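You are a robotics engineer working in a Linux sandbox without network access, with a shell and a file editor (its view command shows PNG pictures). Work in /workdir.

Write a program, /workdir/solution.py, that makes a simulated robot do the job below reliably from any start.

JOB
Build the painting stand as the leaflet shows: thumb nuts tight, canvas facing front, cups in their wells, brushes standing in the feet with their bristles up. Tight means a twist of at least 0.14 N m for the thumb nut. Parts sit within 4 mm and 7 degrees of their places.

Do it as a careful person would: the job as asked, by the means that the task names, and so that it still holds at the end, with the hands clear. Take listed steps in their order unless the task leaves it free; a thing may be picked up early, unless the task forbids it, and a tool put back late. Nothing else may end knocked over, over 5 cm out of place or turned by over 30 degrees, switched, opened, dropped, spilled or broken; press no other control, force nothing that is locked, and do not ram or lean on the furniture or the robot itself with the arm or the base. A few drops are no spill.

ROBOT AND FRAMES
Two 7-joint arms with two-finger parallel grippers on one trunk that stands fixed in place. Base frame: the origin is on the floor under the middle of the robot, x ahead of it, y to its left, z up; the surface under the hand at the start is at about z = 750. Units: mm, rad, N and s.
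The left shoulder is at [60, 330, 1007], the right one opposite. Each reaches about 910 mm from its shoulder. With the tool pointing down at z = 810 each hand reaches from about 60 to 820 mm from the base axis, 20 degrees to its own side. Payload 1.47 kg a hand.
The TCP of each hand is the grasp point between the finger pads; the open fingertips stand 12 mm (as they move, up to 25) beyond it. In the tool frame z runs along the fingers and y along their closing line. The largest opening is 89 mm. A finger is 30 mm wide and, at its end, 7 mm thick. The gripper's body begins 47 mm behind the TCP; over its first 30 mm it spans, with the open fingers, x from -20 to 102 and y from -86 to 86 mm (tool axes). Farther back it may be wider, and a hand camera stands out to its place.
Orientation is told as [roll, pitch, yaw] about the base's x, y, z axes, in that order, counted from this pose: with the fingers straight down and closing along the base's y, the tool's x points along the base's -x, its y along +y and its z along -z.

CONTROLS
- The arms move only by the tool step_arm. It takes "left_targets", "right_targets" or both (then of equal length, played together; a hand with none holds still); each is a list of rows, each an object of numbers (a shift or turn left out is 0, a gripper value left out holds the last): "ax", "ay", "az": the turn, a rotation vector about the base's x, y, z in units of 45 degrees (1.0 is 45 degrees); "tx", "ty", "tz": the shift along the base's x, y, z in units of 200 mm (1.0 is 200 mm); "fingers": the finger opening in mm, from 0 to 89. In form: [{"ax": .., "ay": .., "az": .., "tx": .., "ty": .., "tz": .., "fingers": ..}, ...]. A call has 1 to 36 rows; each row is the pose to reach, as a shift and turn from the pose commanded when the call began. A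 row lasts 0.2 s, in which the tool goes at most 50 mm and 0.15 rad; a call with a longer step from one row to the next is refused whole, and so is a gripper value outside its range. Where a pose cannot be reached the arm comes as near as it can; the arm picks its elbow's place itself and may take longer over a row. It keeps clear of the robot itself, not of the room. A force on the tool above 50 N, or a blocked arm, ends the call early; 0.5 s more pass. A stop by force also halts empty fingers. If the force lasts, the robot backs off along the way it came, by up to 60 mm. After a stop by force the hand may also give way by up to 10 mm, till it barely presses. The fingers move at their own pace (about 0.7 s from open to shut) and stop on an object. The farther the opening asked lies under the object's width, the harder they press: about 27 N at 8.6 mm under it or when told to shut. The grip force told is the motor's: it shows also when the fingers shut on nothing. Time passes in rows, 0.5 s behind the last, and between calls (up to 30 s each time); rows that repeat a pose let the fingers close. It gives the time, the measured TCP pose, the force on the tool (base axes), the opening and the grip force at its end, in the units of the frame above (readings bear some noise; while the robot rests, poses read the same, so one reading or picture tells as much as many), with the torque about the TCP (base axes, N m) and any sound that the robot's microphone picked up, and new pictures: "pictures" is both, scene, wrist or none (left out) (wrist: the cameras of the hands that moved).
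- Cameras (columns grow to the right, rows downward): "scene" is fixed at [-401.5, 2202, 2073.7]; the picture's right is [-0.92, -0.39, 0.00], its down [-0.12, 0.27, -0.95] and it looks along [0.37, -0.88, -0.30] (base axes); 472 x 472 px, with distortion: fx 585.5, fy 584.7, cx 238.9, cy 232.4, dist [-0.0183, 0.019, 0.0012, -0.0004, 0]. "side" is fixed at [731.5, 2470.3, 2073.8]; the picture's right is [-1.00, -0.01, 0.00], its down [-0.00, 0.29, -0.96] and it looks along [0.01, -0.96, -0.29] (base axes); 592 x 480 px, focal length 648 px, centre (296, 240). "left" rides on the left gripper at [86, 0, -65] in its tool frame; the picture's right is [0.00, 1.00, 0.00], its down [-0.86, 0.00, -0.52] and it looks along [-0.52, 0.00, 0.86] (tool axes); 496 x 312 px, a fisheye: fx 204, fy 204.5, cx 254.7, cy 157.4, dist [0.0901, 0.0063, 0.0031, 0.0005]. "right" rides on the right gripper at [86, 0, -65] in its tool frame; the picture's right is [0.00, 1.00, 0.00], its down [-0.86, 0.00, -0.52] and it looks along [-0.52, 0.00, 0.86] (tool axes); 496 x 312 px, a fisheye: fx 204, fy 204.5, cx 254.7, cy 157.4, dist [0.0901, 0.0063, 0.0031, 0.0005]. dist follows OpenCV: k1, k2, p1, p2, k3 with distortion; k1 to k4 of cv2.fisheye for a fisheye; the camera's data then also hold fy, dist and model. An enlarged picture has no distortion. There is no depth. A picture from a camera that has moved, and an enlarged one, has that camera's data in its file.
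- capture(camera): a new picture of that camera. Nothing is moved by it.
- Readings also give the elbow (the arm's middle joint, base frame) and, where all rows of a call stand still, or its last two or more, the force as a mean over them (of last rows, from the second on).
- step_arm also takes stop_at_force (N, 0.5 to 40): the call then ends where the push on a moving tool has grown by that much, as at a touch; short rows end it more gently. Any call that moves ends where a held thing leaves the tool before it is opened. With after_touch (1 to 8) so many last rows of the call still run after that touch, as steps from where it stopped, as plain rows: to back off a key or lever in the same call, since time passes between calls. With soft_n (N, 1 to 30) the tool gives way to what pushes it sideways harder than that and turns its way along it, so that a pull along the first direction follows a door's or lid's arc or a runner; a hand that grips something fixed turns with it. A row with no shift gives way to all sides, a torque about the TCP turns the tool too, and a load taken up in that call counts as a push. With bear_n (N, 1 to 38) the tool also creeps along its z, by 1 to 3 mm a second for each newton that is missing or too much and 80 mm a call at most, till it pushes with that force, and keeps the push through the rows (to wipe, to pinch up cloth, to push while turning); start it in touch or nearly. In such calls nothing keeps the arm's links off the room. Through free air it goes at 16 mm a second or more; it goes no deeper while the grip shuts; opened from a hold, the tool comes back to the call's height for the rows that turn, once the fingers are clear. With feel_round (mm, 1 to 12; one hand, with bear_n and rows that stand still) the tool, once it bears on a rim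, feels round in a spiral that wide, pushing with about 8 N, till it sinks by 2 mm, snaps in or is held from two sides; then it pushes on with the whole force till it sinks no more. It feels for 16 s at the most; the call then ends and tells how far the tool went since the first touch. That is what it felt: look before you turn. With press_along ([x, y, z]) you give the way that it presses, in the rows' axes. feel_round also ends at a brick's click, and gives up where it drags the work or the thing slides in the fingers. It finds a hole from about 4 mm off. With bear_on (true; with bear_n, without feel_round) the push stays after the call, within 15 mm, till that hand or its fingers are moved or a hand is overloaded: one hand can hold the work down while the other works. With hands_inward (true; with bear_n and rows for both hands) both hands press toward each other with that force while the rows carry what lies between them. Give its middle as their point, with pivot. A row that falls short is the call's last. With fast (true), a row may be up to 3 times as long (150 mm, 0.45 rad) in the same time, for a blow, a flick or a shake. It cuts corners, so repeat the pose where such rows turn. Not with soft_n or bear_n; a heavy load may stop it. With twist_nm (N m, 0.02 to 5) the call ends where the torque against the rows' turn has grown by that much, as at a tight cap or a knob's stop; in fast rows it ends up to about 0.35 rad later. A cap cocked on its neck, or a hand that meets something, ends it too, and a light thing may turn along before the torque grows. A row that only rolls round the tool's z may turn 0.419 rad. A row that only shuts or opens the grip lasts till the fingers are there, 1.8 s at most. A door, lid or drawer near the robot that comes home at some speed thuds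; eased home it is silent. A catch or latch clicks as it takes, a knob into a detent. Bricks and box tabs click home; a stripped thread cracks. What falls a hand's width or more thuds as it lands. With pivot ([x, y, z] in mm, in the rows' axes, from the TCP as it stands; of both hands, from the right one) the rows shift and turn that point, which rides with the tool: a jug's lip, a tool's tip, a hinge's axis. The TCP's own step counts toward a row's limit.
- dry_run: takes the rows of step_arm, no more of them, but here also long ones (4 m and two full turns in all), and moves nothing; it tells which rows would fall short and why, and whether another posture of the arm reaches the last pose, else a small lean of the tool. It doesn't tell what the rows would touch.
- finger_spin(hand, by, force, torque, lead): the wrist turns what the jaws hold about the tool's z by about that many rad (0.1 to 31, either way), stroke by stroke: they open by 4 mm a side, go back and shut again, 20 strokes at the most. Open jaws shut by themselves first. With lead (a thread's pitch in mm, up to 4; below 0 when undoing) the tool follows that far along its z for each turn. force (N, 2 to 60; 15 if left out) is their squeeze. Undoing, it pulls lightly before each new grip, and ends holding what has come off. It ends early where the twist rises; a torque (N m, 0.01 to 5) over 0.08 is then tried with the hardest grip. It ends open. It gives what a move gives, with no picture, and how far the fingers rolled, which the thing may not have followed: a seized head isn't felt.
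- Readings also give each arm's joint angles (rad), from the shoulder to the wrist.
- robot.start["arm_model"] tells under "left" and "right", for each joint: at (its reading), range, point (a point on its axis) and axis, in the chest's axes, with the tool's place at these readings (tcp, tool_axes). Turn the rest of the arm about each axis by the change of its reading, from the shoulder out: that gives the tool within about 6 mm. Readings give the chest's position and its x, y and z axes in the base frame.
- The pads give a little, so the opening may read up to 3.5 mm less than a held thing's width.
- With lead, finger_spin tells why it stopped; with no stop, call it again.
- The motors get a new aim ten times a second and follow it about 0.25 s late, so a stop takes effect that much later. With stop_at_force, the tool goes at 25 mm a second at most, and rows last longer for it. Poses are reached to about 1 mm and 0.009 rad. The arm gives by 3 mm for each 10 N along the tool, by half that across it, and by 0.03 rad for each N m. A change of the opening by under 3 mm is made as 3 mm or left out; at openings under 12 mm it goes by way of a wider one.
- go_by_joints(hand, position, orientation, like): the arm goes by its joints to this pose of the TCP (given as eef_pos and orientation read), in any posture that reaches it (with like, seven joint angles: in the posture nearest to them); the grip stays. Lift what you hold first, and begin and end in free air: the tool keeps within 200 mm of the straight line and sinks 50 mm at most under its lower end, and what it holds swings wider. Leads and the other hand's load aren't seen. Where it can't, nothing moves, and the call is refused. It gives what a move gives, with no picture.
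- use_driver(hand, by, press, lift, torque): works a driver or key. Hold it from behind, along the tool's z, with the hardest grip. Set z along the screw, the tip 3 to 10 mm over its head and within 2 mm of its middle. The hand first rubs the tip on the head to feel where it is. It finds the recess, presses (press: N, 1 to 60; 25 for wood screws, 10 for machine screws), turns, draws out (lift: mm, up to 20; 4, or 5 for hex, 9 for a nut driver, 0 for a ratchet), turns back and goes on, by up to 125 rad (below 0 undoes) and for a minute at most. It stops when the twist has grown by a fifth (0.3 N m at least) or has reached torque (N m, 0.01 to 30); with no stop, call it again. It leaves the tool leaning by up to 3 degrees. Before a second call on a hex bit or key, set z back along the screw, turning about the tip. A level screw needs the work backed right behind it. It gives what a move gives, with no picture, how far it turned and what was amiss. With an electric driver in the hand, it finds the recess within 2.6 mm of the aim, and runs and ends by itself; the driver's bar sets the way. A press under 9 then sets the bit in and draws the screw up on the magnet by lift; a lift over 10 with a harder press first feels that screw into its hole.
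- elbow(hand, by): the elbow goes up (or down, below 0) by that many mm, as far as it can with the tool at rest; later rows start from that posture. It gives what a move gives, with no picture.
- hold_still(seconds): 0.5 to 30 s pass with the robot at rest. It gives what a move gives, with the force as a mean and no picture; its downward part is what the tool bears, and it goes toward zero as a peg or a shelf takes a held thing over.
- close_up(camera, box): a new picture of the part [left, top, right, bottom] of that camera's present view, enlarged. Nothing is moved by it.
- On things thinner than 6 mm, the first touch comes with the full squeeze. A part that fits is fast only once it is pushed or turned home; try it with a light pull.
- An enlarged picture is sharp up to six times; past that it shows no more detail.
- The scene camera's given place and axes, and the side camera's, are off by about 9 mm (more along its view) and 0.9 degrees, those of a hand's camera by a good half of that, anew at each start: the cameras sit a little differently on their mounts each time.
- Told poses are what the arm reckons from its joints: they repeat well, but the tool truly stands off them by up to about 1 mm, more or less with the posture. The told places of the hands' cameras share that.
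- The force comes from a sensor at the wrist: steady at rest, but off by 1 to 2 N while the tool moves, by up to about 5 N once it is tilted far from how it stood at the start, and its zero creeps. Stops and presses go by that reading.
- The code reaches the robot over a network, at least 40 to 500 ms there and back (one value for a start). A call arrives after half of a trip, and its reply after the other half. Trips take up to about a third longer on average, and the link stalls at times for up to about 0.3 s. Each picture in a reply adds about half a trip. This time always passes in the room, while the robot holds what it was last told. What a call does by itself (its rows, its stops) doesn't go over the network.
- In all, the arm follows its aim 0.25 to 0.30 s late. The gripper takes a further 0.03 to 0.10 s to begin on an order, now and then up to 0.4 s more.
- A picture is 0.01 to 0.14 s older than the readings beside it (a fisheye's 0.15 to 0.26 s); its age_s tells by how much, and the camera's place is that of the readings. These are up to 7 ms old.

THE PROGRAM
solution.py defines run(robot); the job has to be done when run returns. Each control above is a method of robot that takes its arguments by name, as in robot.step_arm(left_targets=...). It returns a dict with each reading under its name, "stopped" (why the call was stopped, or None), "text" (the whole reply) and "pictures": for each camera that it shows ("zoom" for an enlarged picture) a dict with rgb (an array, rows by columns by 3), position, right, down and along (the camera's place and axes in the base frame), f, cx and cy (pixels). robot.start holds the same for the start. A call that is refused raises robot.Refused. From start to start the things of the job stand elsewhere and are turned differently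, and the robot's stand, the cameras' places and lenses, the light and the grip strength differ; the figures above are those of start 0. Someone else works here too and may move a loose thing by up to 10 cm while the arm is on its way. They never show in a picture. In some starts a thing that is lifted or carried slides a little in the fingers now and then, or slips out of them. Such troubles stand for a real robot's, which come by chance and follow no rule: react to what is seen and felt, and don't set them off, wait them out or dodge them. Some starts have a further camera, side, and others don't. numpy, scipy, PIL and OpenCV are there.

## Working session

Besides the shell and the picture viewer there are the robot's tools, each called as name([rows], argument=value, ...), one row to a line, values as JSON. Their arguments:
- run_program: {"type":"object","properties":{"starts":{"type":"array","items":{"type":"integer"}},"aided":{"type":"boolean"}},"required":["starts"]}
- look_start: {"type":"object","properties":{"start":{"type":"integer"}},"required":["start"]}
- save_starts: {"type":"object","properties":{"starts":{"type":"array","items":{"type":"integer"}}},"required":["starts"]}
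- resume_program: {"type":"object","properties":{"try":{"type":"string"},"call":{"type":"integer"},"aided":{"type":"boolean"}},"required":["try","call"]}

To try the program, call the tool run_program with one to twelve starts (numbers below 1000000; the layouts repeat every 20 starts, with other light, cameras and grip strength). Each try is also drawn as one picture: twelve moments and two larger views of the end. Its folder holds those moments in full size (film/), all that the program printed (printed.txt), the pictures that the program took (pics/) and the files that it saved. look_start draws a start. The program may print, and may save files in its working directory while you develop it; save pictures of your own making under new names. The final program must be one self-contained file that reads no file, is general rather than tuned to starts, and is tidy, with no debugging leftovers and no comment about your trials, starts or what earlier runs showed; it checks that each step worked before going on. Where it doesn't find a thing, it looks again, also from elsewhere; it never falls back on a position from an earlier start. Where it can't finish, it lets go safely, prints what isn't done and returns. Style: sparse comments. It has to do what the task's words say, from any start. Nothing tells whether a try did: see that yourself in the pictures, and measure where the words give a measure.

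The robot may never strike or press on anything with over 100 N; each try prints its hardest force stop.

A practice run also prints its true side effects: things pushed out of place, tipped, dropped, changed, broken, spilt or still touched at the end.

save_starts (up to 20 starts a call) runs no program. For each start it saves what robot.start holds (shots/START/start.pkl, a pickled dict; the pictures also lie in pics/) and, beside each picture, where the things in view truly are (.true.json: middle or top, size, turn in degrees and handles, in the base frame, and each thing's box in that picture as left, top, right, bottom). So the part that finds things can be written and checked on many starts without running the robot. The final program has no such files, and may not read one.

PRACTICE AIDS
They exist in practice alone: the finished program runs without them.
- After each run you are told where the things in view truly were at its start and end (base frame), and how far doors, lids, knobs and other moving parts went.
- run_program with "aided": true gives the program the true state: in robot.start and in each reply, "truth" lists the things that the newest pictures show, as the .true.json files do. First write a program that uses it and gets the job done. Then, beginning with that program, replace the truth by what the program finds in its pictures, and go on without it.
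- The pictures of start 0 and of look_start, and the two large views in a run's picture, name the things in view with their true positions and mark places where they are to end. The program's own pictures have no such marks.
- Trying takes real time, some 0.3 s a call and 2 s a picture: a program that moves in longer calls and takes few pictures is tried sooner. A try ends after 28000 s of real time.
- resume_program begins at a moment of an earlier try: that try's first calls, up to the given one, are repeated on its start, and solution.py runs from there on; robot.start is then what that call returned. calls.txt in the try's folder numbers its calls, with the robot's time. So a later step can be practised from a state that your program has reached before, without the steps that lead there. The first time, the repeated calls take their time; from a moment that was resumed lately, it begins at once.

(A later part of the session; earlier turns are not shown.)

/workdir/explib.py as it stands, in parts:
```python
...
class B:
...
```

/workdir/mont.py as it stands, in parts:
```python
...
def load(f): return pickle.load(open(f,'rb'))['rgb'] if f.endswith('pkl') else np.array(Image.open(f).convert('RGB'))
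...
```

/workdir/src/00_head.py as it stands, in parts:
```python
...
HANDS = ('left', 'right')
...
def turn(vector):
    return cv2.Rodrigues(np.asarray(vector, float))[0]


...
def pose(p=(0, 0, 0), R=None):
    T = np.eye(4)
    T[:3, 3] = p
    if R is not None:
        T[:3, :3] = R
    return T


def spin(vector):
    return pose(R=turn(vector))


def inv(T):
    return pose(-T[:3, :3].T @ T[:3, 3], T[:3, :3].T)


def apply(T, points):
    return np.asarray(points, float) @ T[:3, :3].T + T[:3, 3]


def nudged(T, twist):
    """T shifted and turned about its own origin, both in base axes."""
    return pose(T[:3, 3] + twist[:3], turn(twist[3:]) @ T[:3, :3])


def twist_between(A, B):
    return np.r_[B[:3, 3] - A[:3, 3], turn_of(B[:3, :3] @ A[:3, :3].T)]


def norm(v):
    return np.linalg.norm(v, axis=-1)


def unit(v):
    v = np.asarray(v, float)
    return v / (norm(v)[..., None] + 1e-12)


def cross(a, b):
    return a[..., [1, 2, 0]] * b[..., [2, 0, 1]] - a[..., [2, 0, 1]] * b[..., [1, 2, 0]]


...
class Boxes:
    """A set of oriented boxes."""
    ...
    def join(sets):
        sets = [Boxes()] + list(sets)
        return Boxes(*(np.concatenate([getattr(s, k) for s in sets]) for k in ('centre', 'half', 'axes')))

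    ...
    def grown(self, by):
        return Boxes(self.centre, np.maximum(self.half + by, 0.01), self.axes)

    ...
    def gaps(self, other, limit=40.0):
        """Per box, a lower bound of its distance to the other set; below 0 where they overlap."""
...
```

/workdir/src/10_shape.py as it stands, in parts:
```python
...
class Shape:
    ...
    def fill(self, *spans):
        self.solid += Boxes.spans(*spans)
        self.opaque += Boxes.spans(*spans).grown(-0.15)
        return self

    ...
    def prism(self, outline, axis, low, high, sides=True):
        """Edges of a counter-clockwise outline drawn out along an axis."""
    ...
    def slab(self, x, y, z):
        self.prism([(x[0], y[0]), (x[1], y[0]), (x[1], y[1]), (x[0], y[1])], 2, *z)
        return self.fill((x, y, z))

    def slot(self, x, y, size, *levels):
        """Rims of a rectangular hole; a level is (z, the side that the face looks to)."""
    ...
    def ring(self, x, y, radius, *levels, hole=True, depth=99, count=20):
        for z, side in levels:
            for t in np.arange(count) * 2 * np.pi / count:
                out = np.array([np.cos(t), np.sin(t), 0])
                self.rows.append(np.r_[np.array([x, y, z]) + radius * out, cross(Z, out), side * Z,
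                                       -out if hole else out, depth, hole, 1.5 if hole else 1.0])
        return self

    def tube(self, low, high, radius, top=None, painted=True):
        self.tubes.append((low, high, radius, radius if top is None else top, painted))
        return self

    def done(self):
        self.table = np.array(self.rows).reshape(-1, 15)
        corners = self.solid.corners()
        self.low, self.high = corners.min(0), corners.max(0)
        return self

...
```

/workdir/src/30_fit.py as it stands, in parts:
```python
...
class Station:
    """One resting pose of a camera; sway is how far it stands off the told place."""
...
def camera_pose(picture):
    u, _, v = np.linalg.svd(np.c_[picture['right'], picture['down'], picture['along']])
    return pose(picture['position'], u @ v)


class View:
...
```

run_program(starts=[1,2,3])

```text
start 1: the program crashed; ended at 23 s after 21 calls; force stops 0; side effects: none; picture: runs/006_start1/film.png
truly, at the start (base frame, mm): upright post middle [642.0, 259.0, 775.0], turned -86.0 degrees; canvas ledge middle [492.0, 265.0, 769.0], turned -90.0 degrees; canvas clamp middle [574.0, -280.0, 769.0], turned -90.0 degrees; head rail middle [396.0, 232.0, 768.0], turned -81.0 degrees; oil dipper cup middle [605.0, -404.0, 776.0], turned 49.0 degrees; middle mast middle [561.0, 260.0, 773.0], turned 0.0 degrees; cross foot middle [726.0, -385.0, 763.0], turned -162.0 degrees; height block middle [367.0, -392.0, 770.0], turned 22.0 degrees; short detail brush middle [638.0, -30.0, 772.0], turned 180.0 degrees; thick washer middle [420.0, -205.0, 771.0], turned -90.0 degrees; cross foot middle [460.0, -289.0, 775.0], turned 0.0 degrees; upright post middle [602.0, 259.0, 775.0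], turned -86.0 degrees; height block middle [488.0, -402.0, 777.0], turned 21.0 degrees; thick washer middle [420.0, -260.0, 771.0], turned -90.0 degrees; small landscape canvas middle [638.0, -280.0, 812.0], turned -90.0 degrees; oil dipper cup middle [550.0, -399.0, 776.0], turned 130.0 degrees
truly, at the end (base frame, mm): upright post middle [642.0, 259.0, 775.0], turned -86.0 degrees; canvas ledge middle [492.0, 265.0, 769.0], turned -90.0 degrees; canvas clamp middle [574.0, -280.0, 769.0], turned -90.0 degrees; head rail middle [396.0, 232.0, 768.0], turned -81.0 degrees; oil dipper cup middle [605.0, -404.0, 776.0], turned 49.0 degrees; middle mast middle [561.0, 260.0, 773.0], turned 0.0 degrees; cross foot middle [726.0, -385.0, 763.0], turned -162.0 degrees; height block middle [367.0, -392.0, 770.0], turned 22.0 degrees; short detail brush middle [638.0, -30.0, 772.0], turned 180.0 degrees; thick washer middle [420.0, -205.0, 771.0], turned -90.0 degrees; cross foot middle [460.0, -289.0, 775.0], turned 0.0 degrees; upright post middle [602.0, 259.0, 775.0], turned -86.0 degrees; height block middle [488.0, -402.0, 777.0], turned 21.0 degrees; thick washer middle [420.0, -260.0, 771.0], turned -90.0 degrees; small landscape canvas middle [638.0, -280.0, 812.0], turned -90.0 degrees; oil dipper cup middle [550.0, -399.0, 776.0], turned 130.0 degrees
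Traceback (most recent call last):
  File "solution.py", line 79, in run
    r=robot.capture(camera='left');P(r['clock'],time.time()-t0,list(r))
                                     ~^^^^^^^^^
KeyError: 'clock'

start 2: the program crashed; ended at 23 s after 21 calls; force stops 0; side effects: none; picture: runs/006_start2/film.png
truly, at the start (base frame, mm): upright post middle [692.0, 309.0, 775.0], turned -90.0 degrees; canvas ledge middle [542.0, 315.0, 769.0], turned -90.0 degrees; canvas clamp middle [624.0, -230.0, 769.0], turned -90.0 degrees; head rail middle [431.0, 222.0, 765.0], turned 78.0 degrees; oil dipper cup middle [670.0, -365.0, 776.0], turned -90.0 degrees; middle mast middle [611.0, 310.0, 773.0], turned 0.0 degrees; cross foot middle [763.0, -362.0, 763.0], turned 26.0 degrees; height block middle [414.0, -324.0, 765.0], turned 52.0 degrees; short detail brush middle [688.0, 20.0, 772.0], turned 180.0 degrees; thick washer middle [470.0, -155.0, 771.0], turned -90.0 degrees; cross foot middle [519.0, -230.0, 775.0], turned 0.0 degrees; upright post middle [652.0, 309.0, 775.0], turned -90.0 degrees; height block middle [531.0, -383.0, 777.0], turned -75.0 degrees; thick washer middle [470.0, -210.0, 771.0], turned -90.0 degrees; small landscape canvas middle [688.0, -230.0, 812.0], turned -90.0 degrees; oil dipper cup middle [613.0, -345.0, 776.0], turned 79.0 degrees
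truly, at the end (base frame, mm): upright post middle [692.0, 309.0, 775.0], turned -90.0 degrees; canvas ledge middle [542.0, 315.0, 769.0], turned -90.0 degrees; canvas clamp middle [624.0, -230.0, 769.0], turned -90.0 degrees; head rail middle [431.0, 222.0, 765.0], turned 78.0 degrees; oil dipper cup middle [670.0, -365.0, 776.0], turned -90.0 degrees; middle mast middle [611.0, 310.0, 773.0], turned 0.0 degrees; cross foot middle [763.0, -362.0, 763.0], turned 26.0 degrees; height block middle [414.0, -324.0, 765.0], turned 52.0 degrees; short detail brush middle [688.0, 20.0, 772.0], turned 180.0 degrees; thick washer middle [470.0, -155.0, 771.0], turned -90.0 degrees; cross foot middle [519.0, -230.0, 775.0], turned 0.0 degrees; upright post middle [652.0, 309.0, 775.0], turned -90.0 degrees; height block middle [531.0, -383.0, 777.0], turned -75.0 degrees; thick washer middle [470.0, -210.0, 771.0], turned -90.0 degrees; small landscape canvas middle [688.0, -230.0, 812.0], turned -90.0 degrees; oil dipper cup middle [613.0, -345.0, 776.0], turned 79.0 degrees
Traceback (most recent call last):
  File "solution.py", line 79, in run
    r=robot.capture(camera='left');P(r['clock'],time.time()-t0,list(r))
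                                     ~^^^^^^^^^
KeyError: 'clock'

start 3: the program crashed; ended at 23 s after 21 calls; force stops 0; side effects: none; picture: runs/006_start3/film.png
truly, at the start (base frame, mm): upright post middle [642.0, 359.0, 775.0], turned -101.0 degrees; canvas ledge middle [492.0, 365.0, 769.0], turned -90.0 degrees; canvas clamp middle [574.0, -180.0, 769.0], turned -90.0 degrees; head rail middle [355.0, 387.0, 756.0], turned 101.0 degrees; oil dipper cup middle [620.0, -315.0, 776.0], turned -90.0 degrees; middle mast middle [561.0, 360.0, 773.0], turned 0.0 degrees; cross foot middle [517.0, -180.0, 775.0], turned 0.0 degrees; height block middle [417.0, -349.0, 777.0], turned -21.0 degrees; short detail brush middle [638.0, 70.0, 772.0], turned 180.0 degrees; thick washer middle [420.0, -105.0, 771.0], turned -90.0 degrees; cross foot middle [469.0, -180.0, 775.0], turned 0.0 degrees; upright post middle [602.0, 359.0, 775.0], turned -101.0 degrees; height block middle [355.0, -345.0, 765.0], turned -126.0 degrees; thick washer middle [420.0, -160.0, 771.0], turned -90.0 degrees; small landscape canvas middle [638.0, -180.0, 812.0], turned -90.0 degrees; oil dipper cup middle [550.0, -315.0, 776.0], turned -90.0 degrees
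truly, at the end (base frame, mm): upright post middle [642.0, 359.0, 775.0], turned -101.0 degrees; canvas ledge middle [492.0, 365.0, 769.0], turned -90.0 degrees; canvas clamp middle [574.0, -180.0, 769.0], turned -90.0 degrees; head rail middle [355.0, 387.0, 756.0], turned 101.0 degrees; oil dipper cup middle [620.0, -315.0, 776.0], turned -90.0 degrees; middle mast middle [561.0, 360.0, 773.0], turned 0.0 degrees; cross foot middle [517.0, -180.0, 775.0], turned 0.0 degrees; height block middle [417.0, -349.0, 777.0], turned -21.0 degrees; short detail brush middle [638.0, 70.0, 772.0], turned 180.0 degrees; thick washer middle [420.0, -105.0, 771.0], turned -90.0 degrees; cross foot middle [469.0, -180.0, 775.0], turned 0.0 degrees; upright post middle [602.0, 359.0, 775.0], turned -101.0 degrees; height block middle [355.0, -345.0, 765.0], turned -126.0 degrees; thick washer middle [420.0, -160.0, 771.0], turned -90.0 degrees; small landscape canvas middle [638.0, -180.0, 812.0], turned -90.0 degrees; oil dipper cup middle [550.0, -315.0, 776.0], turned -90.0 degrees
Traceback (most recent call last):
  File "solution.py", line 79, in run
    r=robot.capture(camera='left');P(r['clock'],time.time()-t0,list(r))
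                                     ~^^^^^^^^^
KeyError: 'clock'
```

```bash
cd /workdir; ls runs; cat runs/006*/log.txt; for d in runs/007* runs/008*; do head -1 $d/log.txt; tail -1 $d/log.txt; grep '^[01] ' $d/log.txt | head -8; done
```

```text
002_start0
003_start0
004_start0
005_start0
006_start1
006_start2
006_start3
1798538788.2525733
gbj 2.6 [450.1, 250.1, 999.4] [0.0, 0.004, 2.0] [-0.267, -0.288, 0.421, 2.217, 0.127, 1.189, -1.051] 1.9 None
1]
right_orientation: [0.0, 0.0, -0.002]
right_wrist_force: [-0.1, 0.1, 0.2]
right_ft_torque: [-0.01, -0.01, 0.0]
right_width: 89.0
right_grip_force: 0.1
right_joint angles: [-1.131, -0.689, 0.805, 2.145, 0.476, 1.52, 2.663]
right_elbow: [26.8, -171.1, 1255.9]
chest position: [-0.0, -0.1, 1007.0]
chest axes: [[1.0, 0.0, 0.0], [0.0, 1.0, 0.0001], [0.0, -0.0001, 1.0]]
head pan, tilt: [-0.019, 0.927]
gbj like 5.1 [449.9, 249.8, 999.9] [-0.002, 0.0, 2.0] [1.316, -0.492, -0.946, 2.199, -0.414, 1.269, -0.583] 4.0 None
gbj 6.7 [449.6, 149.9, 999.9] [-0.696, -0.002, 1.505] [1.054, -0.585, -0.511, 2.627, -1.086, 0.644, -0.332] 5.4 None
step 7.5 [450.2, 149.8, 980.1] [-0.696, 0.0, 1.505] [1.031, -0.539, -0.524, 2.651, -1.14, 0.579, -0.274] 6.0 None
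step 8.7 [449.4, 150.2, 959.8] [-0.696, 0.0, 1.505] [1.007, -0.49, -0.529, 2.674, -1.21, 0.515, -0.206] 6.8 None
hold 9.8 [449.4, 150.1, 960.0] [-0.696, 0.0, 1.505] [1.007, -0.49, -0.529, 2.672, -1.208, 0.515, -0.206] 7.5 None
0 [0.06 0.26 0.  ] [-0.56  0.14  0.3 ] [-0.696, 0.0, 1.505] 10.8
1 [ 0.05 -0.09  0.  ] [-0.45  0.49  0.4 ] [-0.696, 0.0, 1.505] 11.6
0 [-0.07  0.47  0.  ] [-0.13  0.23  0.8 ] [-0.696, 0.0, 1.505] 12.6
1 [-0.14  0.35  0.  ] [-0.06  0.15  0.  ] [-0.696, 0.0, 1.505] 13.4
0 [0.08 0.51 0.  ] [-0.08  0.29  0.4 ] [-0.696, 0.0, 1.505] 14.4
1 [-0.5  -0.58  0.  ] [0.3  0.28 0.3 ] [-0.696, 0.0, 1.505] 15.2
0 [0.33 0.44 0.  ] [-0.13  0.26  0.2 ] [-0.696, 0.0, 1.505] 16.2
1 [ 0.36 -0.05  0.  ] [-0.26  0.75  0.  ] [-0.696, 0.0, 1.505] 17.0
0 [-0.46  0.17  0.  ] [ 0.16  0.33 -0.1 ] [-0.696, 0.0, 1.505] 18.0
1 [0.53 0.03 0.  ] [ 0.27  0.57 -0.1 ] [-0.696, 0.0, 1.505] 18.8
0 [-0.28  0.33  0.  ] [0.28 0.27 0.2 ] [-0.696, 0.0, 1.505] 19.8
1 [ 0.08 -0.58  0.  ] [-0.38  0.48  0.2 ] [-0.696, 0.0, 1.505] 20.6
0 [0.13 0.14 0.  ] [-0.33 -0.04  0.1 ] [-0.696, 0.0, 1.505] 21.6
1 [ 0.22 -0.17  0.  ] [-0.42  0.27  0.  ] [-0.696, 0.0, 1.505] 22.4
1798538787.8551726
gbj 2.4 [450.1, 250.3, 1000.0] [-0.002, 0.0, 2.004] [-0.262, -0.286, 0.417, 2.215, 0.122, 1.192, -1.042] 1.8 None
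ef_pos: [408.8, -217.5, 1032.0]
right_orientation: [0.0, -0.002, -0.004]
right_wrist_force: [0.1, 0.2, 0.1]
right_ft_torque: [-0.03, 0.02, 0.0]
right_width: 88.7
right_grip_force: 0.0
right_joint angles: [1.375, -0.623, -0.824, 2.208, -0.45, 1.405, -2.407]
right_elbow: [70.1, -476.9, 1266.0]
chest position: [-0.1, -0.1, 1007.1]
chest axes: [[1.0, 0.0, 0.0001], [0.0, 1.0, 0.0], [-0.0001, 0.0, 1.0]]
gbj like 4.9 [449.8, 250.1, 999.4] [0.0, 0.0, 2.0] [1.316, -0.49, -0.948, 2.199, -0.412, 1.271, -0.583] 3.8 None
gbj 6.6 [449.9, 150.4, 1000.1] [-0.698, 0.0, 1.499] [0.77, -0.532, -0.276, 2.653, -0.916, 0.51, -0.45] 5.0 None
step 7.4 [450.0, 149.8, 980.1] [-0.701, 0.0, 1.503] [0.73, -0.489, -0.26, 2.677, -0.984, 0.445, -0.377] 5.9 None
step 8.6 [450.2, 150.1, 960.0] [-0.7, 0.0, 1.503] [0.688, -0.438, -0.246, 2.695, -1.063, 0.382, -0.298] 6.7 None
hold 9.7 [450.3, 150.1, 960.3] [-0.701, 0.0, 1.503] [0.688, -0.44, -0.246, 2.695, -1.063, 0.382, -0.298] 7.4 None
0 [0.06 0.26 0.  ] [ 0.04 -0.06 -0.2 ] [-0.701, 0.0, 1.501] 10.7
1 [ 0.05 -0.09  0.  ] [0.05 0.19 0.1 ] [-0.701, 0.0, 1.503] 11.5
0 [-0.07  0.47  0.  ] [ 0.07 -0.17 -0.3 ] [-0.701, 0.0, 1.503] 12.5
1 [-0.14  0.35  0.  ] [ 0.14 -0.05 -0.1 ] [-0.701, 0.0, 1.503] 13.3
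0 [0.08 0.51 0.  ] [-0.08 -0.31  0.1 ] [-0.701, 0.0, 1.501] 14.4
1 [-0.5  -0.58  0.  ] [ 0.4  -0.22 -0.4 ] [-0.701, 0.0, 1.503] 15.2
0 [0.33 0.44 0.  ] [-0.53 -0.14 -0.1 ] [-0.701, 0.0, 1.501] 16.2
1 [ 0.36 -0.05  0.  ] [-0.56  0.35  0.  ] [-0.701, 0.0, 1.503] 17.0
0 [-0.46  0.17  0.  ] [-0.54  0.23  0.3 ] [-0.701, 0.0, 1.501] 18.0
1 [0.53 0.03 0.  ] [ 0.27  0.07 -0.4 ] [-0.7, 0.0, 1.501] 18.8
0 [-0.28  0.33  0.  ] [ 0.08 -0.23 -0.3 ] [-0.702, 0.0, 1.501] 19.8
1 [ 0.08 -0.58  0.  ] [-0.38 -0.22 -0.5 ] [-0.702, 0.0, 1.503] 20.6
0 [0.13 0.14 0.  ] [-0.53  0.16 -0.4 ] [-0.702, 0.0, 1.501] 21.6
1 [ 0.22 -0.17  0.  ] [-0.62  0.57 -0.2 ] [-0.702, 0.0, 1.503] 22.4
1798538788.0797703
gbj 2.4 [449.7, 250.4, 999.7] [-0.002, 0.002, 2.0] [-0.262, -0.29, 0.419, 2.217, 0.124, 1.19, -1.049] 2.1 None
0]
right_eef_pos: [424.5, -184.1, 1027.9]
right_orientation: [0.0, 0.0, 0.002]
right_wrist_force: [0.2, 0.2, -0.4]
right_ft_torque: [-0.03, 0.03, 0.0]
right_width: 88.7
right_grip_force: 0.0
right_joint angles: [1.422, -0.485, -0.859, 2.147, -0.372, 1.342, -2.431]
right_elbow: [84.1, -441.1, 1282.0]
chest position: [0.2, -0.1, 1007.1]
chest axes: [[1.0, 0.0, 0.0], [0.0, 1.0, 0.0], [0.0, 0.0, 1.0]]
gbj like 5.0 [449.5, 249.9, 1000.2] [-0.003, 0.002, 2.004] [1.311, -0.49, -0.941, 2.201, -0.414, 1.269, -0.579] 4.1 None
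gbj 6.7 [449.9, 149.8, 1000.3] [-0.7, 0.0, 1.501] [0.764, -0.531, -0.269, 2.651, -0.915, 0.51, -0.447] 5.3 None
step 7.5 [449.4, 150.0, 979.9] [-0.698, 0.002, 1.501] [0.73, -0.489, -0.26, 2.679, -0.979, 0.443, -0.382] 6.3 None
step 8.7 [450.2, 150.3, 959.8] [-0.698, 0.002, 1.501] [0.686, -0.438, -0.246, 2.695, -1.056, 0.38, -0.304] 7.2 None
hold 9.8 [450.3, 150.3, 960.0] [-0.698, 0.002, 1.501] [0.688, -0.438, -0.246, 2.695, -1.056, 0.38, -0.304] 7.9 None
0 [0.06 0.26 0.  ] [0.24 0.04 0.3 ] [-0.7, 0.003, 1.501] 10.8
1 [ 0.05 -0.09  0.  ] [ 0.05  0.49 -0.1 ] [-0.698, 0.002, 1.501] 11.7
0 [-0.07  0.47  0.  ] [-0.13  0.33  0.1 ] [-0.698, 0.003, 1.501] 12.7
1 [-0.14  0.35  0.  ] [-0.16  0.55  0.1 ] [-0.698, 0.002, 1.501] 13.6
0 [0.08 0.51 0.  ] [-0.18  0.19 -0.4 ] [-0.698, 0.003, 1.501] 14.6
1 [-0.5  -0.58  0.  ] [-0.1   0.08  0.4 ] [-0.698, 0.002, 1.501] 15.4
0 [0.33 0.44 0.  ] [-0.03 -0.34  0.1 ] [-0.698, 0.003, 1.501] 16.5
1 [ 0.36 -0.05  0.  ] [-0.06  0.15  0.3 ] [-0.698, 0.003, 1.501] 17.3
0 [-0.46  0.17  0.  ] [-0.74  0.43  0.3 ] [-0.698, 0.003, 1.501] 18.4
1 [0.53 0.03 0.  ] [-0.03  0.27  0.1 ] [-0.698, 0.002, 1.501] 19.2
0 [-0.28  0.33  0.  ] [-0.22 -0.03 -0.1 ] [-0.698, 0.003, 1.501] 20.2
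1 [ 0.08 -0.58  0.  ] [0.42 0.28 0.1 ] [-0.698, 0.002, 1.501] 21.1
0 [0.13 0.14 0.  ] [-0.23  0.36  0.2 ] [-0.698, 0.003, 1.503] 22.1
1 [ 0.22 -0.17  0.  ] [-0.32  0.37  0.  ] [-0.698, 0.002, 1.501] 23.0head: cannot open 'runs/007*/log.txt' for reading: No such file or directory
tail: cannot open 'runs/007*/log.txt' for reading: No such file or directory
grep: runs/007*/log.txt: No such file or directory
head: cannot open 'runs/008*/log.txt' for reading: No such file or directory
tail: cannot open 'runs/008*/log.txt' for reading: No such file or directory
grep: runs/008*/log.txt: No such file or directory
```

```bash
cd /workdir
python3 -c "
exec(open('src/00_head.py').read())
import pickle
np.set_printoptions(suppress=True,linewidth=200,precision=2)
for i in range(20):
    s=pickle.load(open(f'shots/{i}/start.pkl','rb'))
    o=[]
    for h in HANDS:
        m=s['arm_model'][h];T=pose(np.array(m['tcp'])+s['chest position'],np.array(m['tool_axes']).T);p=s['pictures'][h]
        C=inv(T)@pose(p['position'],np.c_[p['right'],p['down'],p['along']])
        o.append(f\"{np.round(s[h+'_eef_pos']).astype(int)} q{np.round(s[h+'_joint angles'],1)} cam{C[:3,3].round(0)} {np.degrees(np.arcsin(-C[0,2])):.0f} f{p['f']:.0f} {p['rgb'].shape[1]}\")
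    print(i,*o,list(s['pictures'])[0::3],s['chest position'][2])
s=pickle.load(open(f'shots/1/start.pkl','rb'));print(s['text'][-200:],s['pictures']['scene']['position'],s['arm_model'].keys())
"
```

```text
0 [ 427  178 1056] q[ 0.7 -0.3 -0.3  2.1 -0.1  1.4 -2.7] cam[ 86.  -1. -65.] 31 f204 496 [ 401 -232 1080] q[ 1.3 -0.7 -0.8  2.1 -0.4  1.6 -2.4] cam[ 87.  -0. -64.] 31 f204 496 ['scene', 'side'] 1007.0
1 [ 451  106 1007] q[ 0.5 -0.1  0.   2.   0.   1.2 -2.6] cam[ 86.  -1. -65.] 31 f204 496 [ 417 -334 1061] q[-1.1 -0.7  0.8  2.1  0.5  1.5  2.7] cam[ 87.  -0. -64.] 31 f204 496 ['scene', 'side'] 1007.0
2 [ 372  122 1114] q[ 1.1 -0.4 -0.4  2.  -0.1  1.5 -2.4] cam[ 87.   0. -65.] 31 f204 496 [ 409 -218 1032] q[ 1.4 -0.6 -0.8  2.2 -0.4  1.4 -2.4] cam[ 87.   1. -64.] 31 f204 496 ['scene', 'side'] 1007.1
3 [ 355  166 1107] q[ 1.1 -0.5 -0.4  2.1 -0.2  1.6 -2.4] cam[ 87.  -1. -65.] 31 f204 496 [ 424 -184 1028] q[ 1.4 -0.5 -0.9  2.1 -0.4  1.3 -2.4] cam[ 87.  -0. -64.] 31 f204 496 ['scene', 'side'] 1007.1
4 [ 457   70 1006] q[ 0.5 -0.   0.1  1.9  0.   1.2 -2.6] cam[ 87.  -0. -65.] 31 f204 496 [ 376 -270 1091] q[ 1.3 -0.8 -0.7  2.1 -0.5  1.7 -2.4] cam[ 87.   0. -64.] 31 f204 496 ['scene', 'side'] 1007.0
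5 [ 383   84 1090] q[ 0.7 -0.2 -0.1  1.9 -0.   1.4 -2.5] cam[ 86.  -1. -65.] 31 f204 496 [ 395 -360 1040] q[-1.1 -0.7  0.7  2.3  0.5  1.5  2.6] cam[ 86.  -0. -64.] 31 f204 496 ['scene', 'side'] 1007.0
6 [ 386   63 1056] q[ 0.6 -0.2  0.1  2.   0.   1.3 -2.5] cam[ 87.  -0. -65.] 31 f204 496 [ 385 -256 1101] q[ 1.3 -0.7 -0.7  2.1 -0.4  1.6 -2.4] cam[ 87.   0. -65.] 31 f204 496 ['scene', 'side'] 1007.0
7 [ 456   78 1039] q[ 0.5 -0.   0.1  1.9  0.   1.3 -2.6] cam[ 87.  -1. -65.] 31 f204 496 [ 465 -314 1010] q[ 1.2 -0.5 -1.   2.1 -0.4  1.3 -2.7] cam[ 87.   0. -64.] 31 f204 496 ['scene', 'side'] 1006.9
8 [ 454   90 1013] q[ 0.5 -0.1  0.1  2.   0.   1.2 -2.6] cam[ 87.   1. -65.] 31 f204 496 [ 474 -462 1058] q[-1.1 -0.2  0.7  1.9  0.1  1.4  2.7] cam[ 86.   0. -64.] 31 f204 496 ['scene', 'side'] 1007.1
9 [ 428  178 1030] q[ 0.7 -0.3 -0.3  2.1 -0.1  1.3 -2.7] cam[ 86.   1. -65.] 31 f204 496 [ 356 -164 1095] q[ 1.1 -0.5 -0.4  2.1 -0.2  1.5 -2.4] cam[ 86.  -0. -64.] 31 f204 496 ['scene', 'side'] 1007.0
10 [ 519   28 1045] q[ 0.2  0.3  0.5  1.5 -0.1  1.4 -2.5] cam[ 87.   0. -65.] 31 f204 496 [ 411 -283 1116] q[ 1.4 -0.8 -0.8  2.  -0.5  1.7 -2.5] cam[ 86.   0. -64.] 31 f204 496 ['scene', 'side'] 1007.0
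11 [ 360  154 1115] q[ 1.1 -0.5 -0.4  2.  -0.2  1.6 -2.4] cam[ 86.  -1. -65.] 31 f204 496 [ 426 -180 1022] q[ 1.4 -0.5 -0.9  2.2 -0.4  1.3 -2.4] cam[ 86.  -1. -64.] 31 f204 496 ['scene', 'side'] 1007.0
12 [ 382   86 1108] q[ 0.7 -0.2 -0.1  1.9 -0.   1.5 -2.5] cam[ 86.   1. -65.] 31 f204 496 [ 380 -266 1116] q[ 1.3 -0.7 -0.7  2.1 -0.4  1.7 -2.4] cam[ 86.   0. -64.] 31 f204 496 ['scene', 'side'] 1007.0
13 [ 434  162 1033] q[ 0.7 -0.2 -0.2  2.1 -0.1  1.3 -2.7] cam[ 87.   0. -65.] 31 f204 496 [ 388 -252 1089] q[ 1.3 -0.7 -0.7  2.1 -0.5  1.6 -2.4] cam[ 86.   0. -64.] 31 f204 496 ['scene', 'side'] 1006.8
14 [ 473  129 1056] q[ 0.4 -0.1  0.1  1.9  0.   1.3 -2.7] cam[ 86.   1. -65.] 31 f204 496 [ 365 -285 1086] q[ 1.2 -0.9 -0.7  2.2 -0.5  1.7 -2.4] cam[ 86.  -0. -65.] 31 f204 496 ['scene', 'side'] 1006.8
15 [ 358  160 1090] q[ 1.1 -0.5 -0.4  2.1 -0.2  1.5 -2.4] cam[ 87.  -1. -65.] 31 f204 496 [ 427 -179 1074] q[ 1.5 -0.5 -0.8  2.  -0.3  1.5 -2.4] cam[ 87.  -0. -64.] 31 f204 496 ['scene', 'side'] 1006.9
16 [ 440  145 1010] q[ 0.7 -0.2 -0.2  2.1 -0.   1.2 -2.7] cam[ 87.   1. -65.] 31 f204 496 [ 392 -305 1048] q[ 1.1 -0.7 -0.7  2.2 -0.5  1.5 -2.6] cam[ 86.   0. -64.] 31 f204 496 ['scene', 'side'] 1006.9
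17 [ 388   49 1087] q[ 0.6 -0.2  0.1  1.9  0.   1.4 -2.4] cam[ 87.   1. -65.] 31 f204 496 [ 418 -408 1097] q[-1.2 -0.6  0.7  2.   0.4  1.6  2.6] cam[ 86.   0. -64.] 31 f204 496 ['scene'] 1007.1
18 [ 384   80 1070] q[ 0.8 -0.2 -0.1  2.  -0.   1.4 -2.5] cam[ 86.   1. -65.] 31 f204 496 [ 554 -364 1016] q[ 1.8 -0.6 -1.5  1.8 -0.6  1.4 -2.7] cam[ 86.   0. -64.] 31 f204 496 ['scene', 'side'] 1006.9
19 [ 463   13 1105] q[ 0.5  0.1  0.2  1.5 -0.   1.5 -2.5] cam[ 85.  -0. -65.] 31 f204 496 [ 455 -442 1067] q[-1.2 -0.3  0.8  2.   0.2  1.4  2.7] cam[ 86.  -0. -64.] 31 f204 496 ['scene', 'side'] 1007.0
145, 0.476, 1.52, 2.663]
right_elbow: [26.8, -171.1, 1255.9]
chest position: [-0.0, -0.1, 1007.0]
chest axes: [[1.0, -0.0004, 0.0], [0.0004, 1.0, 0.0], [0.0, 0.0, 1.0]]
head pan, tilt: [-0.019, 0.927] [ -20.3   -1.6 1487.8] dict_keys(['left', 'right'])
```

```bash
cd /workdir
cat > src/15_kinds.py <<'E'


def rotations(axis, count, flip=None):
    turns = [spin(axis * 2 * np.pi * k / count) for k in range(count)]
    return turns + ([T @ spin(flip * np.pi) for T in turns] if flip is not None else [])


class Kind(Shape):
    """A part of the kit. Its frame lies as the stand's does once it is built in:
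    x to the back, y to the left, z up."""

    def __init__(self, name, paint, grams, turns=(np.eye(4),), rests=(Z,), step=2.5):
        super().__init__(paint, step)
        self.name, self.weight, self.turns, self.rests = name, grams / 102, list(turns), rests
        self.pinches = []
        self.round = len(self.turns) >= 12

    def pinch(self, axis, *faces):
        """The fingers may close along this axis on these spans."""
        self.pinches.append((axis, Boxes.spans(*faces)))
        return self

    def bar(self, x, y, z, *axes):
        for axis in axes:
            self.pinch(axis, (x, y, z))
        return self.slab(x, y, z)

    def disc(self, radius, low, high):
        for a in (0, 30 * DEG, 60 * DEG):
            self.solid += Boxes([(0, 0, (low + high) / 2)], [(radius, 0.27 * radius, (high - low) / 2)]).at(spin(a * Z))
            self.solid += Boxes([(0, 0, (low + high) / 2)], [(0.27 * radius, radius, (high - low) / 2)]).at(spin(a * Z))
        for a in (0, 45 * DEG):
            self.opaque += Boxes([(0, 0, (low + high) / 2)], [(0.7 * radius, 0.7 * radius, (high - low) / 2 - 0.1)]).at(spin(a * Z))
        return self


POST_Y, FOOT_Y, WELL_Y, BRUSH_X, BEAM_TOP, SHOULDER = 66.0, 100.0, 102.0, -64.0, 32.0, 87.0


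def kit():
    both = (-1, 1)
    beam = Kind('beam', 'beech', 200)
    a, b = FOOT_Y - 9.3, FOOT_Y + 9.3
    beam.prism([(-120, 0), (120, 0), (120, 32), (b, 32), (b, 12), (a, 12), (a, 32), (-a, 32), (-a, 12), (-b, 12),
                (-b, 32), (-120, 32)], 0, -24, 24)
    beam.fill(*[((-24, 24), y, (0, 32)) for y in ((-a, a), (b, 120), (-120, -b))], ((-24, 24), (-120, 120), (0, 12)))
    beam.slot(0, 0, (8.5, 20.5), (32, 1))

    post = Kind('post', 'beech', 22, rotations(Z, 4), (X,)).bar((-6, 6), (-6, 6), (-111, SHOULDER), 0, 1)
    post.tube(SHOULDER, 111, 3, painted=False).ring(0, 0, 3, (111, 1), hole=False, count=12)
    post.solid += Boxes.spans(((-3, 3), (-3, 3), (SHOULDER, 111)))
    post.opaque += Boxes.spans(((-2.1, 2.1), (-2.1, 2.1), (SHOULDER, 110.8)))

    foot = Kind('foot', 'beech', 42, rests=(Z, Y, -Y, -Z, X, -X))
    foot.prism([(-13, -80), (13, -80), (13, 80), (-13, 80), (-13, 24.4), (-0.7, 24.4), (-0.7, -24.4), (-13, -24.4)],
               1, -9, 9).ring(BRUSH_X, 0, 3.8, (13, 1))
    legs = [(x, (-9, 9), (-13, 13)) for x in ((-80, -24.4), (24.4, 80))]
    bridge = ((-24.4, 24.4), (-9, 9), (-0.7, 13))
    foot.fill(bridge, *legs).pinch(1, bridge, *legs).pinch(2, legs[0]).pinch(2, legs[1])

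    block = Kind('block', 'walnut', 18, rotations(Z, 4, X), (Z, X), 2.0).bar((-16, 16), (-16, 16), (-15, 15), 0, 1, 2)
    block.slot(0, 0, (12.8, 12.8), (15, 1), (-15, -1))

    faces = ((7, 1), (-7, -1))
    ledge = Kind('ledge', 'beech', 100, rests=(Z, -Z, X, -X)).bar((-27.5, 27.5), (-124, 124), (-7, 7), 0, 2)
    ledge.slot(5.5, 0, (9.1, 21.1), *faces).slot(-11.5, 0, (17, 152), (7, 1))
    clamp = Kind('clamp', 'cherry', 70, rotations(X, 2), (Z, X, -X)).bar((-24.5, 24.5), (-84, 84), (-7, 7), 0, 2)
    clamp.slot(12.5, 0, (9, 21), *faces)
    rail = Kind('rail', 'beech', 30, rotations(Z, 2, X), (Z, X)).bar((-12, 12), (-84, 84), (-6, 6), 0, 2)
    rail.slot(0, 0, (9, 21), (6, 1), (-6, -1))
    for side in both:
        beam.slot(0, side * POST_Y, (12.1, 12.1), (32, 1))
        ledge.slot(5.5, side * POST_Y, (12.6, 12.6), *faces).ring(-0.5, side * WELL_Y, 15.4, (7, 1), count=32)
        clamp.slot(12.5, side * POST_Y, (12.6, 12.6), *faces)
        rail.ring(0, side * POST_Y, 3.6, (6, 1), (-6, -1))

    canvas = Kind('canvas', None, 60, rests=(Z, X, -X, -Z, Y, -Y), step=4).bar((-8, 8), (-75, 75), (-50, 50), 0)
    mast = Kind('mast', 'cherry', 25, rotations(Z, 2, X), (X, Y)).bar((-4, 4), (-10, 10), (-120, 120), 0, 1)

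    washer = Kind('washer', None, 8, rotations(Z, 24, X), step=1.5).disc(10, -2, 2)
    washer.ring(0, 0, 10, (2, 1), (-2, -1), hole=False, depth=4, count=32).ring(0, 0, 3.6, (2, 1), (-2, -1))
    washer.pinch(0, ((-10, 10), (-1, 1), (-2, 2)))

    nut = Kind('nut', 'brass', 45, rotations(Z, 12), (Z, -Z), 1.5).disc(13, -2, 7.5).disc(8, -7.5, -2)
    nut.prism([(13.5 * np.cos(t), 13.5 * np.sin(t)) for t in (np.arange(12) + 0.5) * 30 * DEG], 2, -2, 7.5, False)
    nut.ring(0, 0, 3.2, (7.5, 1), (-7.5, -1)).ring(0, 0, 8, (-7.5, -1), hole=False, depth=5)
    nut.pinch(0, ((-13, 13), (-3, 3), (-2, 7.5)))

    cup = Kind('cup', None, 10, rotations(Z, 24), (Z, -Z, X), 2.0).disc(15, -14, 14).tube(-14, 14, 15)
    cup.ring(0, 0, 15, (-14, -1), hole=False, count=32).ring(0, 0, 14.7, (14, 1), count=48)
    cup.pinch(0, ((-15, 15), (-1, 1), (-14, 14)))

    brush = Kind('brush', 'red', 6, rotations(Z, 24), (X,)).fill(((-3.6, 3.6), (-3.6, 3.6), (-65, 65)))
    brush.opaque = Boxes.spans(((-2.4, 2.4), (-2.4, 2.4), (-64, 48)))
    brush.tube(-63, 26, 3.6).tube(26, 48, 3.5, 2.8, False).ring(0, 0, 3.2, (-65, -1), hole=False, count=10)
    brush.pinch(0, ((-3.6, 3.6), (-1, 1), (-65, 26)))
    return {k.name: k.done() for k in (beam, post, foot, block, ledge, canvas, clamp, rail, mast, washer, nut, cup, brush)}


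KIT = kit()
E
cat > src/40_kin.py <<'E'


# ---------------------------------------------------------------- arms

TOOL_DOWN = np.diag([-1.0, 1.0, -1.0])
CAMERA = pose((86.4, 0, -64.5), turn(-31.1 * DEG * Y) @ np.c_[Y, -X, Z])
OPEN = 89.0


def tip_of(width):
    """How far the fingertips stand beyond the TCP; they swing on links of 55 mm."""
    return 12 + np.sqrt(55 ** 2 - (width / 2 - 9) ** 2) - 42


def finger_boxes(width):
    tip, w = tip_of(width), width / 2
    spans = [((-15.5, 15.5), (w, w + 7.5), (tip - 10, tip)), ((-15.5, 15.5), (w, w + 14), (tip - 39, tip - 9)),
             ((-15.5, 15.5), (min(w + 1, 30), w + 22), (tip - 68, tip - 39)), ((-9, 9), (w + 10, w + 43), (tip - 100, tip - 54))]
    return Boxes.spans(*[(x, (side * y[0], side * y[1]), z) for x, y, z in spans for side in (-1, 1)])


PALM = (Boxes.spans(((-27, 27), (-52, 52), (-90, -46)), ((-37, 37), (-50, 56), (-175, -90)),
                    ((-57, -30), (-17, 17), (-118, -81)))
        + Boxes([(0, 0, -15)], [(13, 13, 13)]).at(CAMERA) + Boxes([(58, 0, -106)], [(34, 6, 6)], [turn(-32 * DEG * Y)]))


def hand_boxes(width):
    return finger_boxes(width) + PALM


def blind_boxes(width):
    """What the hand hides from its own camera."""
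    return finger_boxes(width).grown(0.5) + PALM[[0]]


def placed(boxes, poses):
    """The boxes at each of many poses."""
    R = poses[:, :3, :3]
    return Boxes(boxes.centre @ R.transpose(0, 2, 1) + poses[:, None, :3, 3], np.tile(boxes.half, (len(poses), 1)),
                 (R[:, None] @ boxes.axes).reshape(-1, 3, 3))


def gaps_at(boxes, poses, obstacles, limit=30.0):
    """Per pose and box, the distance to the obstacles."""
    return np.concatenate([placed(boxes, poses[i:i + 100]).gaps(obstacles, limit) for i in range(0, len(poses), 100)]
                          + [np.zeros(0)]).reshape(len(poses), len(boxes))


class Chain:
    """Kinematics of one arm, for many postures at once."""

    RADII = np.array([65, 65, 65, 65, 72, 66, 58, 56, 56, 58, 62, 68, 56, 44, 42, 42.0])
    EASY = np.array([0.7, -0.3, -0.3, 2.0, 0.0, 1.3, 0.0])

    def __init__(self, model, chest):
        self.at = np.array(model['at'])
        self.low, self.high = np.array(model['range']).T
        self.low[5], self.high[5], self.high[3] = max(self.low[5], -1.3), min(self.high[5], 2.6), min(self.high[3], 2.95)
        self.point = apply(chest, model['point'])
        self.axis = unit(model['axis']) @ chest[:3, :3].T
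        self.home = chest @ pose(model['tcp'], np.array(model['tool_axes']).T)
        self.skew = cross(np.eye(3)[None], self.axis[:, None])

    def forward(self, q):
        d = (np.atleast_2d(q) - self.at)[..., None, None]
        turns = np.eye(3) + np.sin(d) * self.skew + (1 - np.cos(d)) * (self.skew @ self.skew)
        R, t = np.tile(np.eye(3), (len(d), 1, 1)), np.zeros((len(d), 3))
        points, axes = np.empty((2, len(d), 7, 3))
        for j in range(7):
            points[:, j], axes[:, j] = R @ self.point[j] + t, R @ self.axis[j]
            R = R @ turns[:, j]
            t = points[:, j] - R @ self.point[j]
        T = np.tile(np.eye(4), (len(d), 1, 1))
        T[:, :3, :3], T[:, :3, 3] = R @ self.home[:3, :3], R @ self.home[:3, 3] + t
        return T, points, axes

    def spheres(self, q):
        """Tool poses, and the centres of spheres that cover the links."""
        T, p, a = self.forward(q)
        shoulder, upper, elbow, wrist = p[:, 0], p[:, 2], p[:, 3], p[:, 4]
        fore = wrist + a[:, 4] * ((elbow - wrist) * a[:, 4]).sum(1, keepdims=True)
        back = [T[:, :3, 3] - d * T[:, :3, 2] for d in (255, 220, 190)]
        return T, np.stack([shoulder + s * (upper - shoulder) for s in (0, 0.3, 0.6, 0.9)] + [elbow]
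                           + [fore + s * (wrist - fore) for s in np.linspace(0, 1, 7)] + [(wrist + back[0]) / 2] + back, 1)

    def jacobian(self, q):
        T, p, a = self.forward(q)
        return T, np.concatenate([cross(a, T[:, None, :3, 3] - p) / 300, a], 2).transpose(0, 2, 1)

    def solve(self, goals, q, steps=30, ease=0.0):
        """Postures for the goals, from q on by least motion; ease also relaxes them."""
        q = np.array(q, float)
        for step in range(steps + 1):
            T, J = self.jacobian(q)
            error = np.c_[(goals[:, :3, 3] - T[:, :3, 3]) / 300,
                          Rotation.from_matrix(goals[:, :3, :3] @ T[:, :3, :3].transpose(0, 2, 1)).as_rotvec()]
            if step == steps or (not ease and norm(error).max() < 1e-3):
                break
            drift = np.zeros_like(q)
            if ease and step < steps - 4:
                drift = np.clip(-ease * (self.strain(q + 1e-4, False) - self.strain(q, False)) / 1e-4, -0.2, 0.2)
            rest = error - (J @ drift[..., None])[..., 0]
            change = drift + (J.transpose(0, 2, 1) @ np.linalg.solve(
                J @ J.transpose(0, 2, 1) + 2e-3 * np.eye(6), rest[..., None]))[..., 0]
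            q = np.clip(q + change / np.maximum(np.abs(change).max(1, keepdims=True) / 0.5, 1), self.low, self.high)
        return q, norm(error) < 4e-3

    def strain(self, q, total=True):
        room = np.minimum(q - self.low, self.high - q)
        each = 3 * np.exp(-room / 0.18) + (q - self.EASY) ** 2 * (0.06, 0.1, 0.1, 0.03, 0.04, 0.05, 0)
        return each.sum(-1) if total else each

    def postures(self, goals, near):
        """Several postures for each goal, with their costs."""
        seeds = [near] + [np.r_[arm, wrist, roll] for arm in ((0.7, -0.3, -0.3, 2.0), (0.0, 0.6, -0.9, 1.6))
                          for wrist in ((0, 1.3), (1.3, 1.0), (-1.3, 1.0), (0, -0.5)) for roll in (-1.7, 1.7)]
        q, ok = self.solve(np.repeat(goals, len(seeds), 0), np.tile(seeds, (len(goals), 1)), 32, 0.6)
        agility = np.linalg.svd(self.jacobian(q)[1], compute_uv=False)[:, -1]
        cost = np.where(ok, self.strain(q) + np.maximum(0.3 / (agility + 0.01) - 1.2, 0), np.inf)
        return q.reshape(len(goals), -1, 7), cost.reshape(len(goals), -1)

    def follow(self, poses, q):
        """The postures that rows through these poses would lead to from each q, and whether they do."""
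        path, good = [], np.ones(len(q), bool)
        for T in poses:
            q, ok = self.solve(np.broadcast_to(T, (len(q), 4, 4)), q, 8)
            good &= ok & (np.minimum(q - self.low, self.high - q).min(1) > 0.1)
            path.append(q)
        return np.stack(path, 1), good


def between(A, B, step=30.0, swing=0.13):
    """Poses from A (left out) to B."""
    twist = twist_between(A, B)
    count = int(max(np.ceil(norm(twist[:3]) / step), np.ceil(norm(twist[3:]) / swing), 1))
    return [nudged(A, twist * (k + 1) / count) for k in range(count)]


def raised(T, by):
    return pose(by * Z) @ T


class Trouble(Exception):
    """A step did not work out; the message says how."""


class Arm:
    """One arm: its last readings, the pose that it was last told, and what it holds."""

    def __init__(self, rig, name):
        self.rig, self.name, self.robot = rig, name, rig.robot
        start = rig.robot.start
        self.side = 1 if name == 'left' else -1
        self.chain = Chain(start['arm_model'][name], pose(start['chest position'], np.array(start['chest axes']).T))
        self.eye = Eye()
        self.load, self.hold = None, None
        self.read(start)
        self.aim = self.T.copy()

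    def read(self, reply):
        get = lambda key: np.array(reply[f'{self.name}_{key}'], float)
        self.T = pose(get('eef_pos'), Rotation.from_euler('xyz', get('orientation')).as_matrix() @ TOOL_DOWN)
        self.q, self.width = get('joint angles'), float(get('width'))
        self.force, self.torque = get('wrist_force'), get('ft_torque')
        if self.load:
            self.load.T = self.T @ self.hold

    @property
    def other(self):
        return self.rig.arms[1 - self.rig.arms.index(self)]

    def call(self, control, **arguments):
        try:
            reply = getattr(self.robot, control)(**arguments)
        except self.robot.Refused as refusal:
            raise Trouble(f'{control} refused: {refusal}') from None
        for arm in self.rig.arms:
            arm.read(reply)
            arm.station = None
        return reply

    def rows(self, poses, fingers=None, **options):
        """Plays the poses; gives why that was stopped, or None."""
        for first in range(0, len(poses), 36):
            rows = []
            for T in poses[first:first + 36]:
                twist = twist_between(self.aim, T)
                rows.append(dict(zip(('tx', 'ty', 'tz', 'ax', 'ay', 'az'),
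                                     np.r_[twist[:3] / 200, twist[3:] / (45 * DEG)].tolist())))
                if fingers is not None:
                    rows[-1]['fingers'] = float(np.clip(fingers, 0, OPEN))
            reply = self.call('step_arm', **{f'{self.name}_targets': rows}, **options)
            drifts = reply['stopped'] or 'bear_n' in options or 'soft_n' in options
            self.aim = self.T.copy() if drifts else T.copy()
            if reply['stopped']:
                return reply['stopped']
        return None

    def move(self, T, step=30.0, **options):
        return self.rows(between(self.aim, T, step), **options)

    def grip(self, opening):
        self.rows([self.aim], fingers=opening)

    def rest(self, seconds=0.5):
        self.call('hold_still', seconds=seconds)

    def swing(self, q):
        T = self.chain.forward(q)[0][0]
        angles = Rotation.from_matrix(T[:3, :3] @ TOOL_DOWN).as_euler('xyz')
        reply = self.call('go_by_joints', hand=self.name, position=T[:3, 3].tolist(), orientation=angles.tolist(),
                          like=q.tolist())
        self.aim = self.T.copy() if reply['stopped'] else T
        return reply['stopped']

    def picture(self, box=None):
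        reply = self.robot.capture(camera=self.name) if box is None else self.robot.close_up(camera=self.name, box=box)
        picture = reply['pictures'][self.name if box is None else 'zoom']
        if self.station is None:
            self.station = Station(self.eye, camera_pose(picture), blind_boxes(self.width).at(self.T))
        return View(picture, self.station)
E
python3 - <<'E'
import pickle,time
exec(''.join(open(f'/workdir/src/{n}.py').read() for n in ['00_head','10_shape','15_kinds','20_paint','30_fit','40_kin']))
np.set_printoptions(suppress=True,linewidth=200,precision=3)
Cs=[]
for i in range(20):
    s=pickle.load(open(f'/workdir/shots/{i}/start.pkl','rb'))
    for h in HANDS:
        T=pose(s[h+'_eef_pos'],Rotation.from_euler('xyz',s[h+'_orientation']).as_matrix()@TOOL_DOWN)
        Cs.append(twist_between(CAMERA,inv(T)@camera_pose(s['pictures'][h])))
print(np.mean(Cs,0),np.std(Cs,0))
s=pickle.load(open(f'/workdir/shots/0/start.pkl','rb'))
c=Chain(s['arm_model']['left'],pose(s['chest position']))
for l in pickle.load(open('/workdir/runs/005_start0/log.pkl','rb')):
    T=c.forward(l['left_joint angles'])[0][0];print(T[:3,3]-l['left_eef_pos'])
t=time.time()
G=np.array([pose([500,100,900],turn([0,0,a])@turn([0,b,0])@TOOL_DOWN) for a in np.arange(-3,3.2,.8) for b in (0,-.8,.8)])
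q,cost=c.postures(G,c.at);print(time.time()-t)
for a,b in zip(q,cost): print(a[b.argmin()],b.min().round(2),np.isfinite(b).sum())
E
```

```text
[ 0.007  0.148 -0.052 -0.    -0.001 -0.   ] [0.436 0.525 0.291 0.001 0.001 0.001]
[0.483 0.36  0.703]
[ 0.561  0.128 -0.232]
[-0.12   0.578  0.053]
[-0.12   0.578  0.053]
[-0.12   0.578  0.153]
[-0.307  0.134  0.206]
0.08395600318908691
[ 0.739  0.167 -0.268  2.045  0.055  0.936  0.583] 0.05 16
[ 0.339  0.787 -0.051  1.165  0.364  1.925  0.426] 0.25 15
[ 0.821 -0.017 -0.234  2.439 -1.457  0.505  1.994] 0.32 16
[ 0.735  0.166 -0.264  2.045  0.054  0.936  1.384] 0.05 15
[ 0.374  0.424 -0.236  1.798  0.787  1.454  0.766] 0.1 14
[ 1.024  0.279 -0.25   2.034 -0.812  1.142  2.189] 0.11 10
[ 0.785  0.169 -0.316  2.045  0.065  0.937  2.176] 0.07 11
[ 0.602  0.065 -0.351  2.332  1.215  0.796  1.072] 0.19 14
[ 1.126  0.727 -0.579  1.421 -0.193  1.655  2.341] 0.22 9
[ 2.381 -0.962 -1.549  1.967 -0.993  1.365 -2.589] 0.73 11
[ 1.915 -0.756 -1.579  2.474 -2.002  0.384 -1.838] 0.77 16
[ 0.729  0.989 -0.464  0.87   0.2    2.131  2.877] 2.16 8
[ 0.596  0.162 -0.119  2.046  0.024  0.935 -2.477] 0.17 10
[ 0.835 -0.006 -0.222  2.425 -1.399  0.559 -1.139] 0.28 10
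[ 0.16   0.769  0.213  1.219  0.26   1.856 -2.591] 0.48 9
[ 0.726  0.166 -0.255  2.045  0.052  0.936 -1.698] 0.05 11
[ 0.961  0.303 -0.181  1.99  -0.792  1.196 -0.925] 0.08 10
[ 0.272  0.387 -0.117  1.848  0.777  1.385 -2.329] 0.15 9
[ 0.727  0.166 -0.256  2.045  0.052  0.936 -0.898] 0.05 12
[ 0.902  0.696 -0.28   1.365 -0.317  1.732 -0.663] 0.15 12
[ 0.615  0.044 -0.342  2.359  1.255  0.737 -2.05 ] 0.22 13
[ 0.724  0.166 -0.253  2.045  0.051  0.936 -0.097] 0.05 15
[ 0.578  0.957 -0.168  0.863  0.061  2.126 -0.109] 1.03 13
[ 1.918 -0.724 -1.556  2.482 -2.016  0.419  1.398] 0.71 16
```

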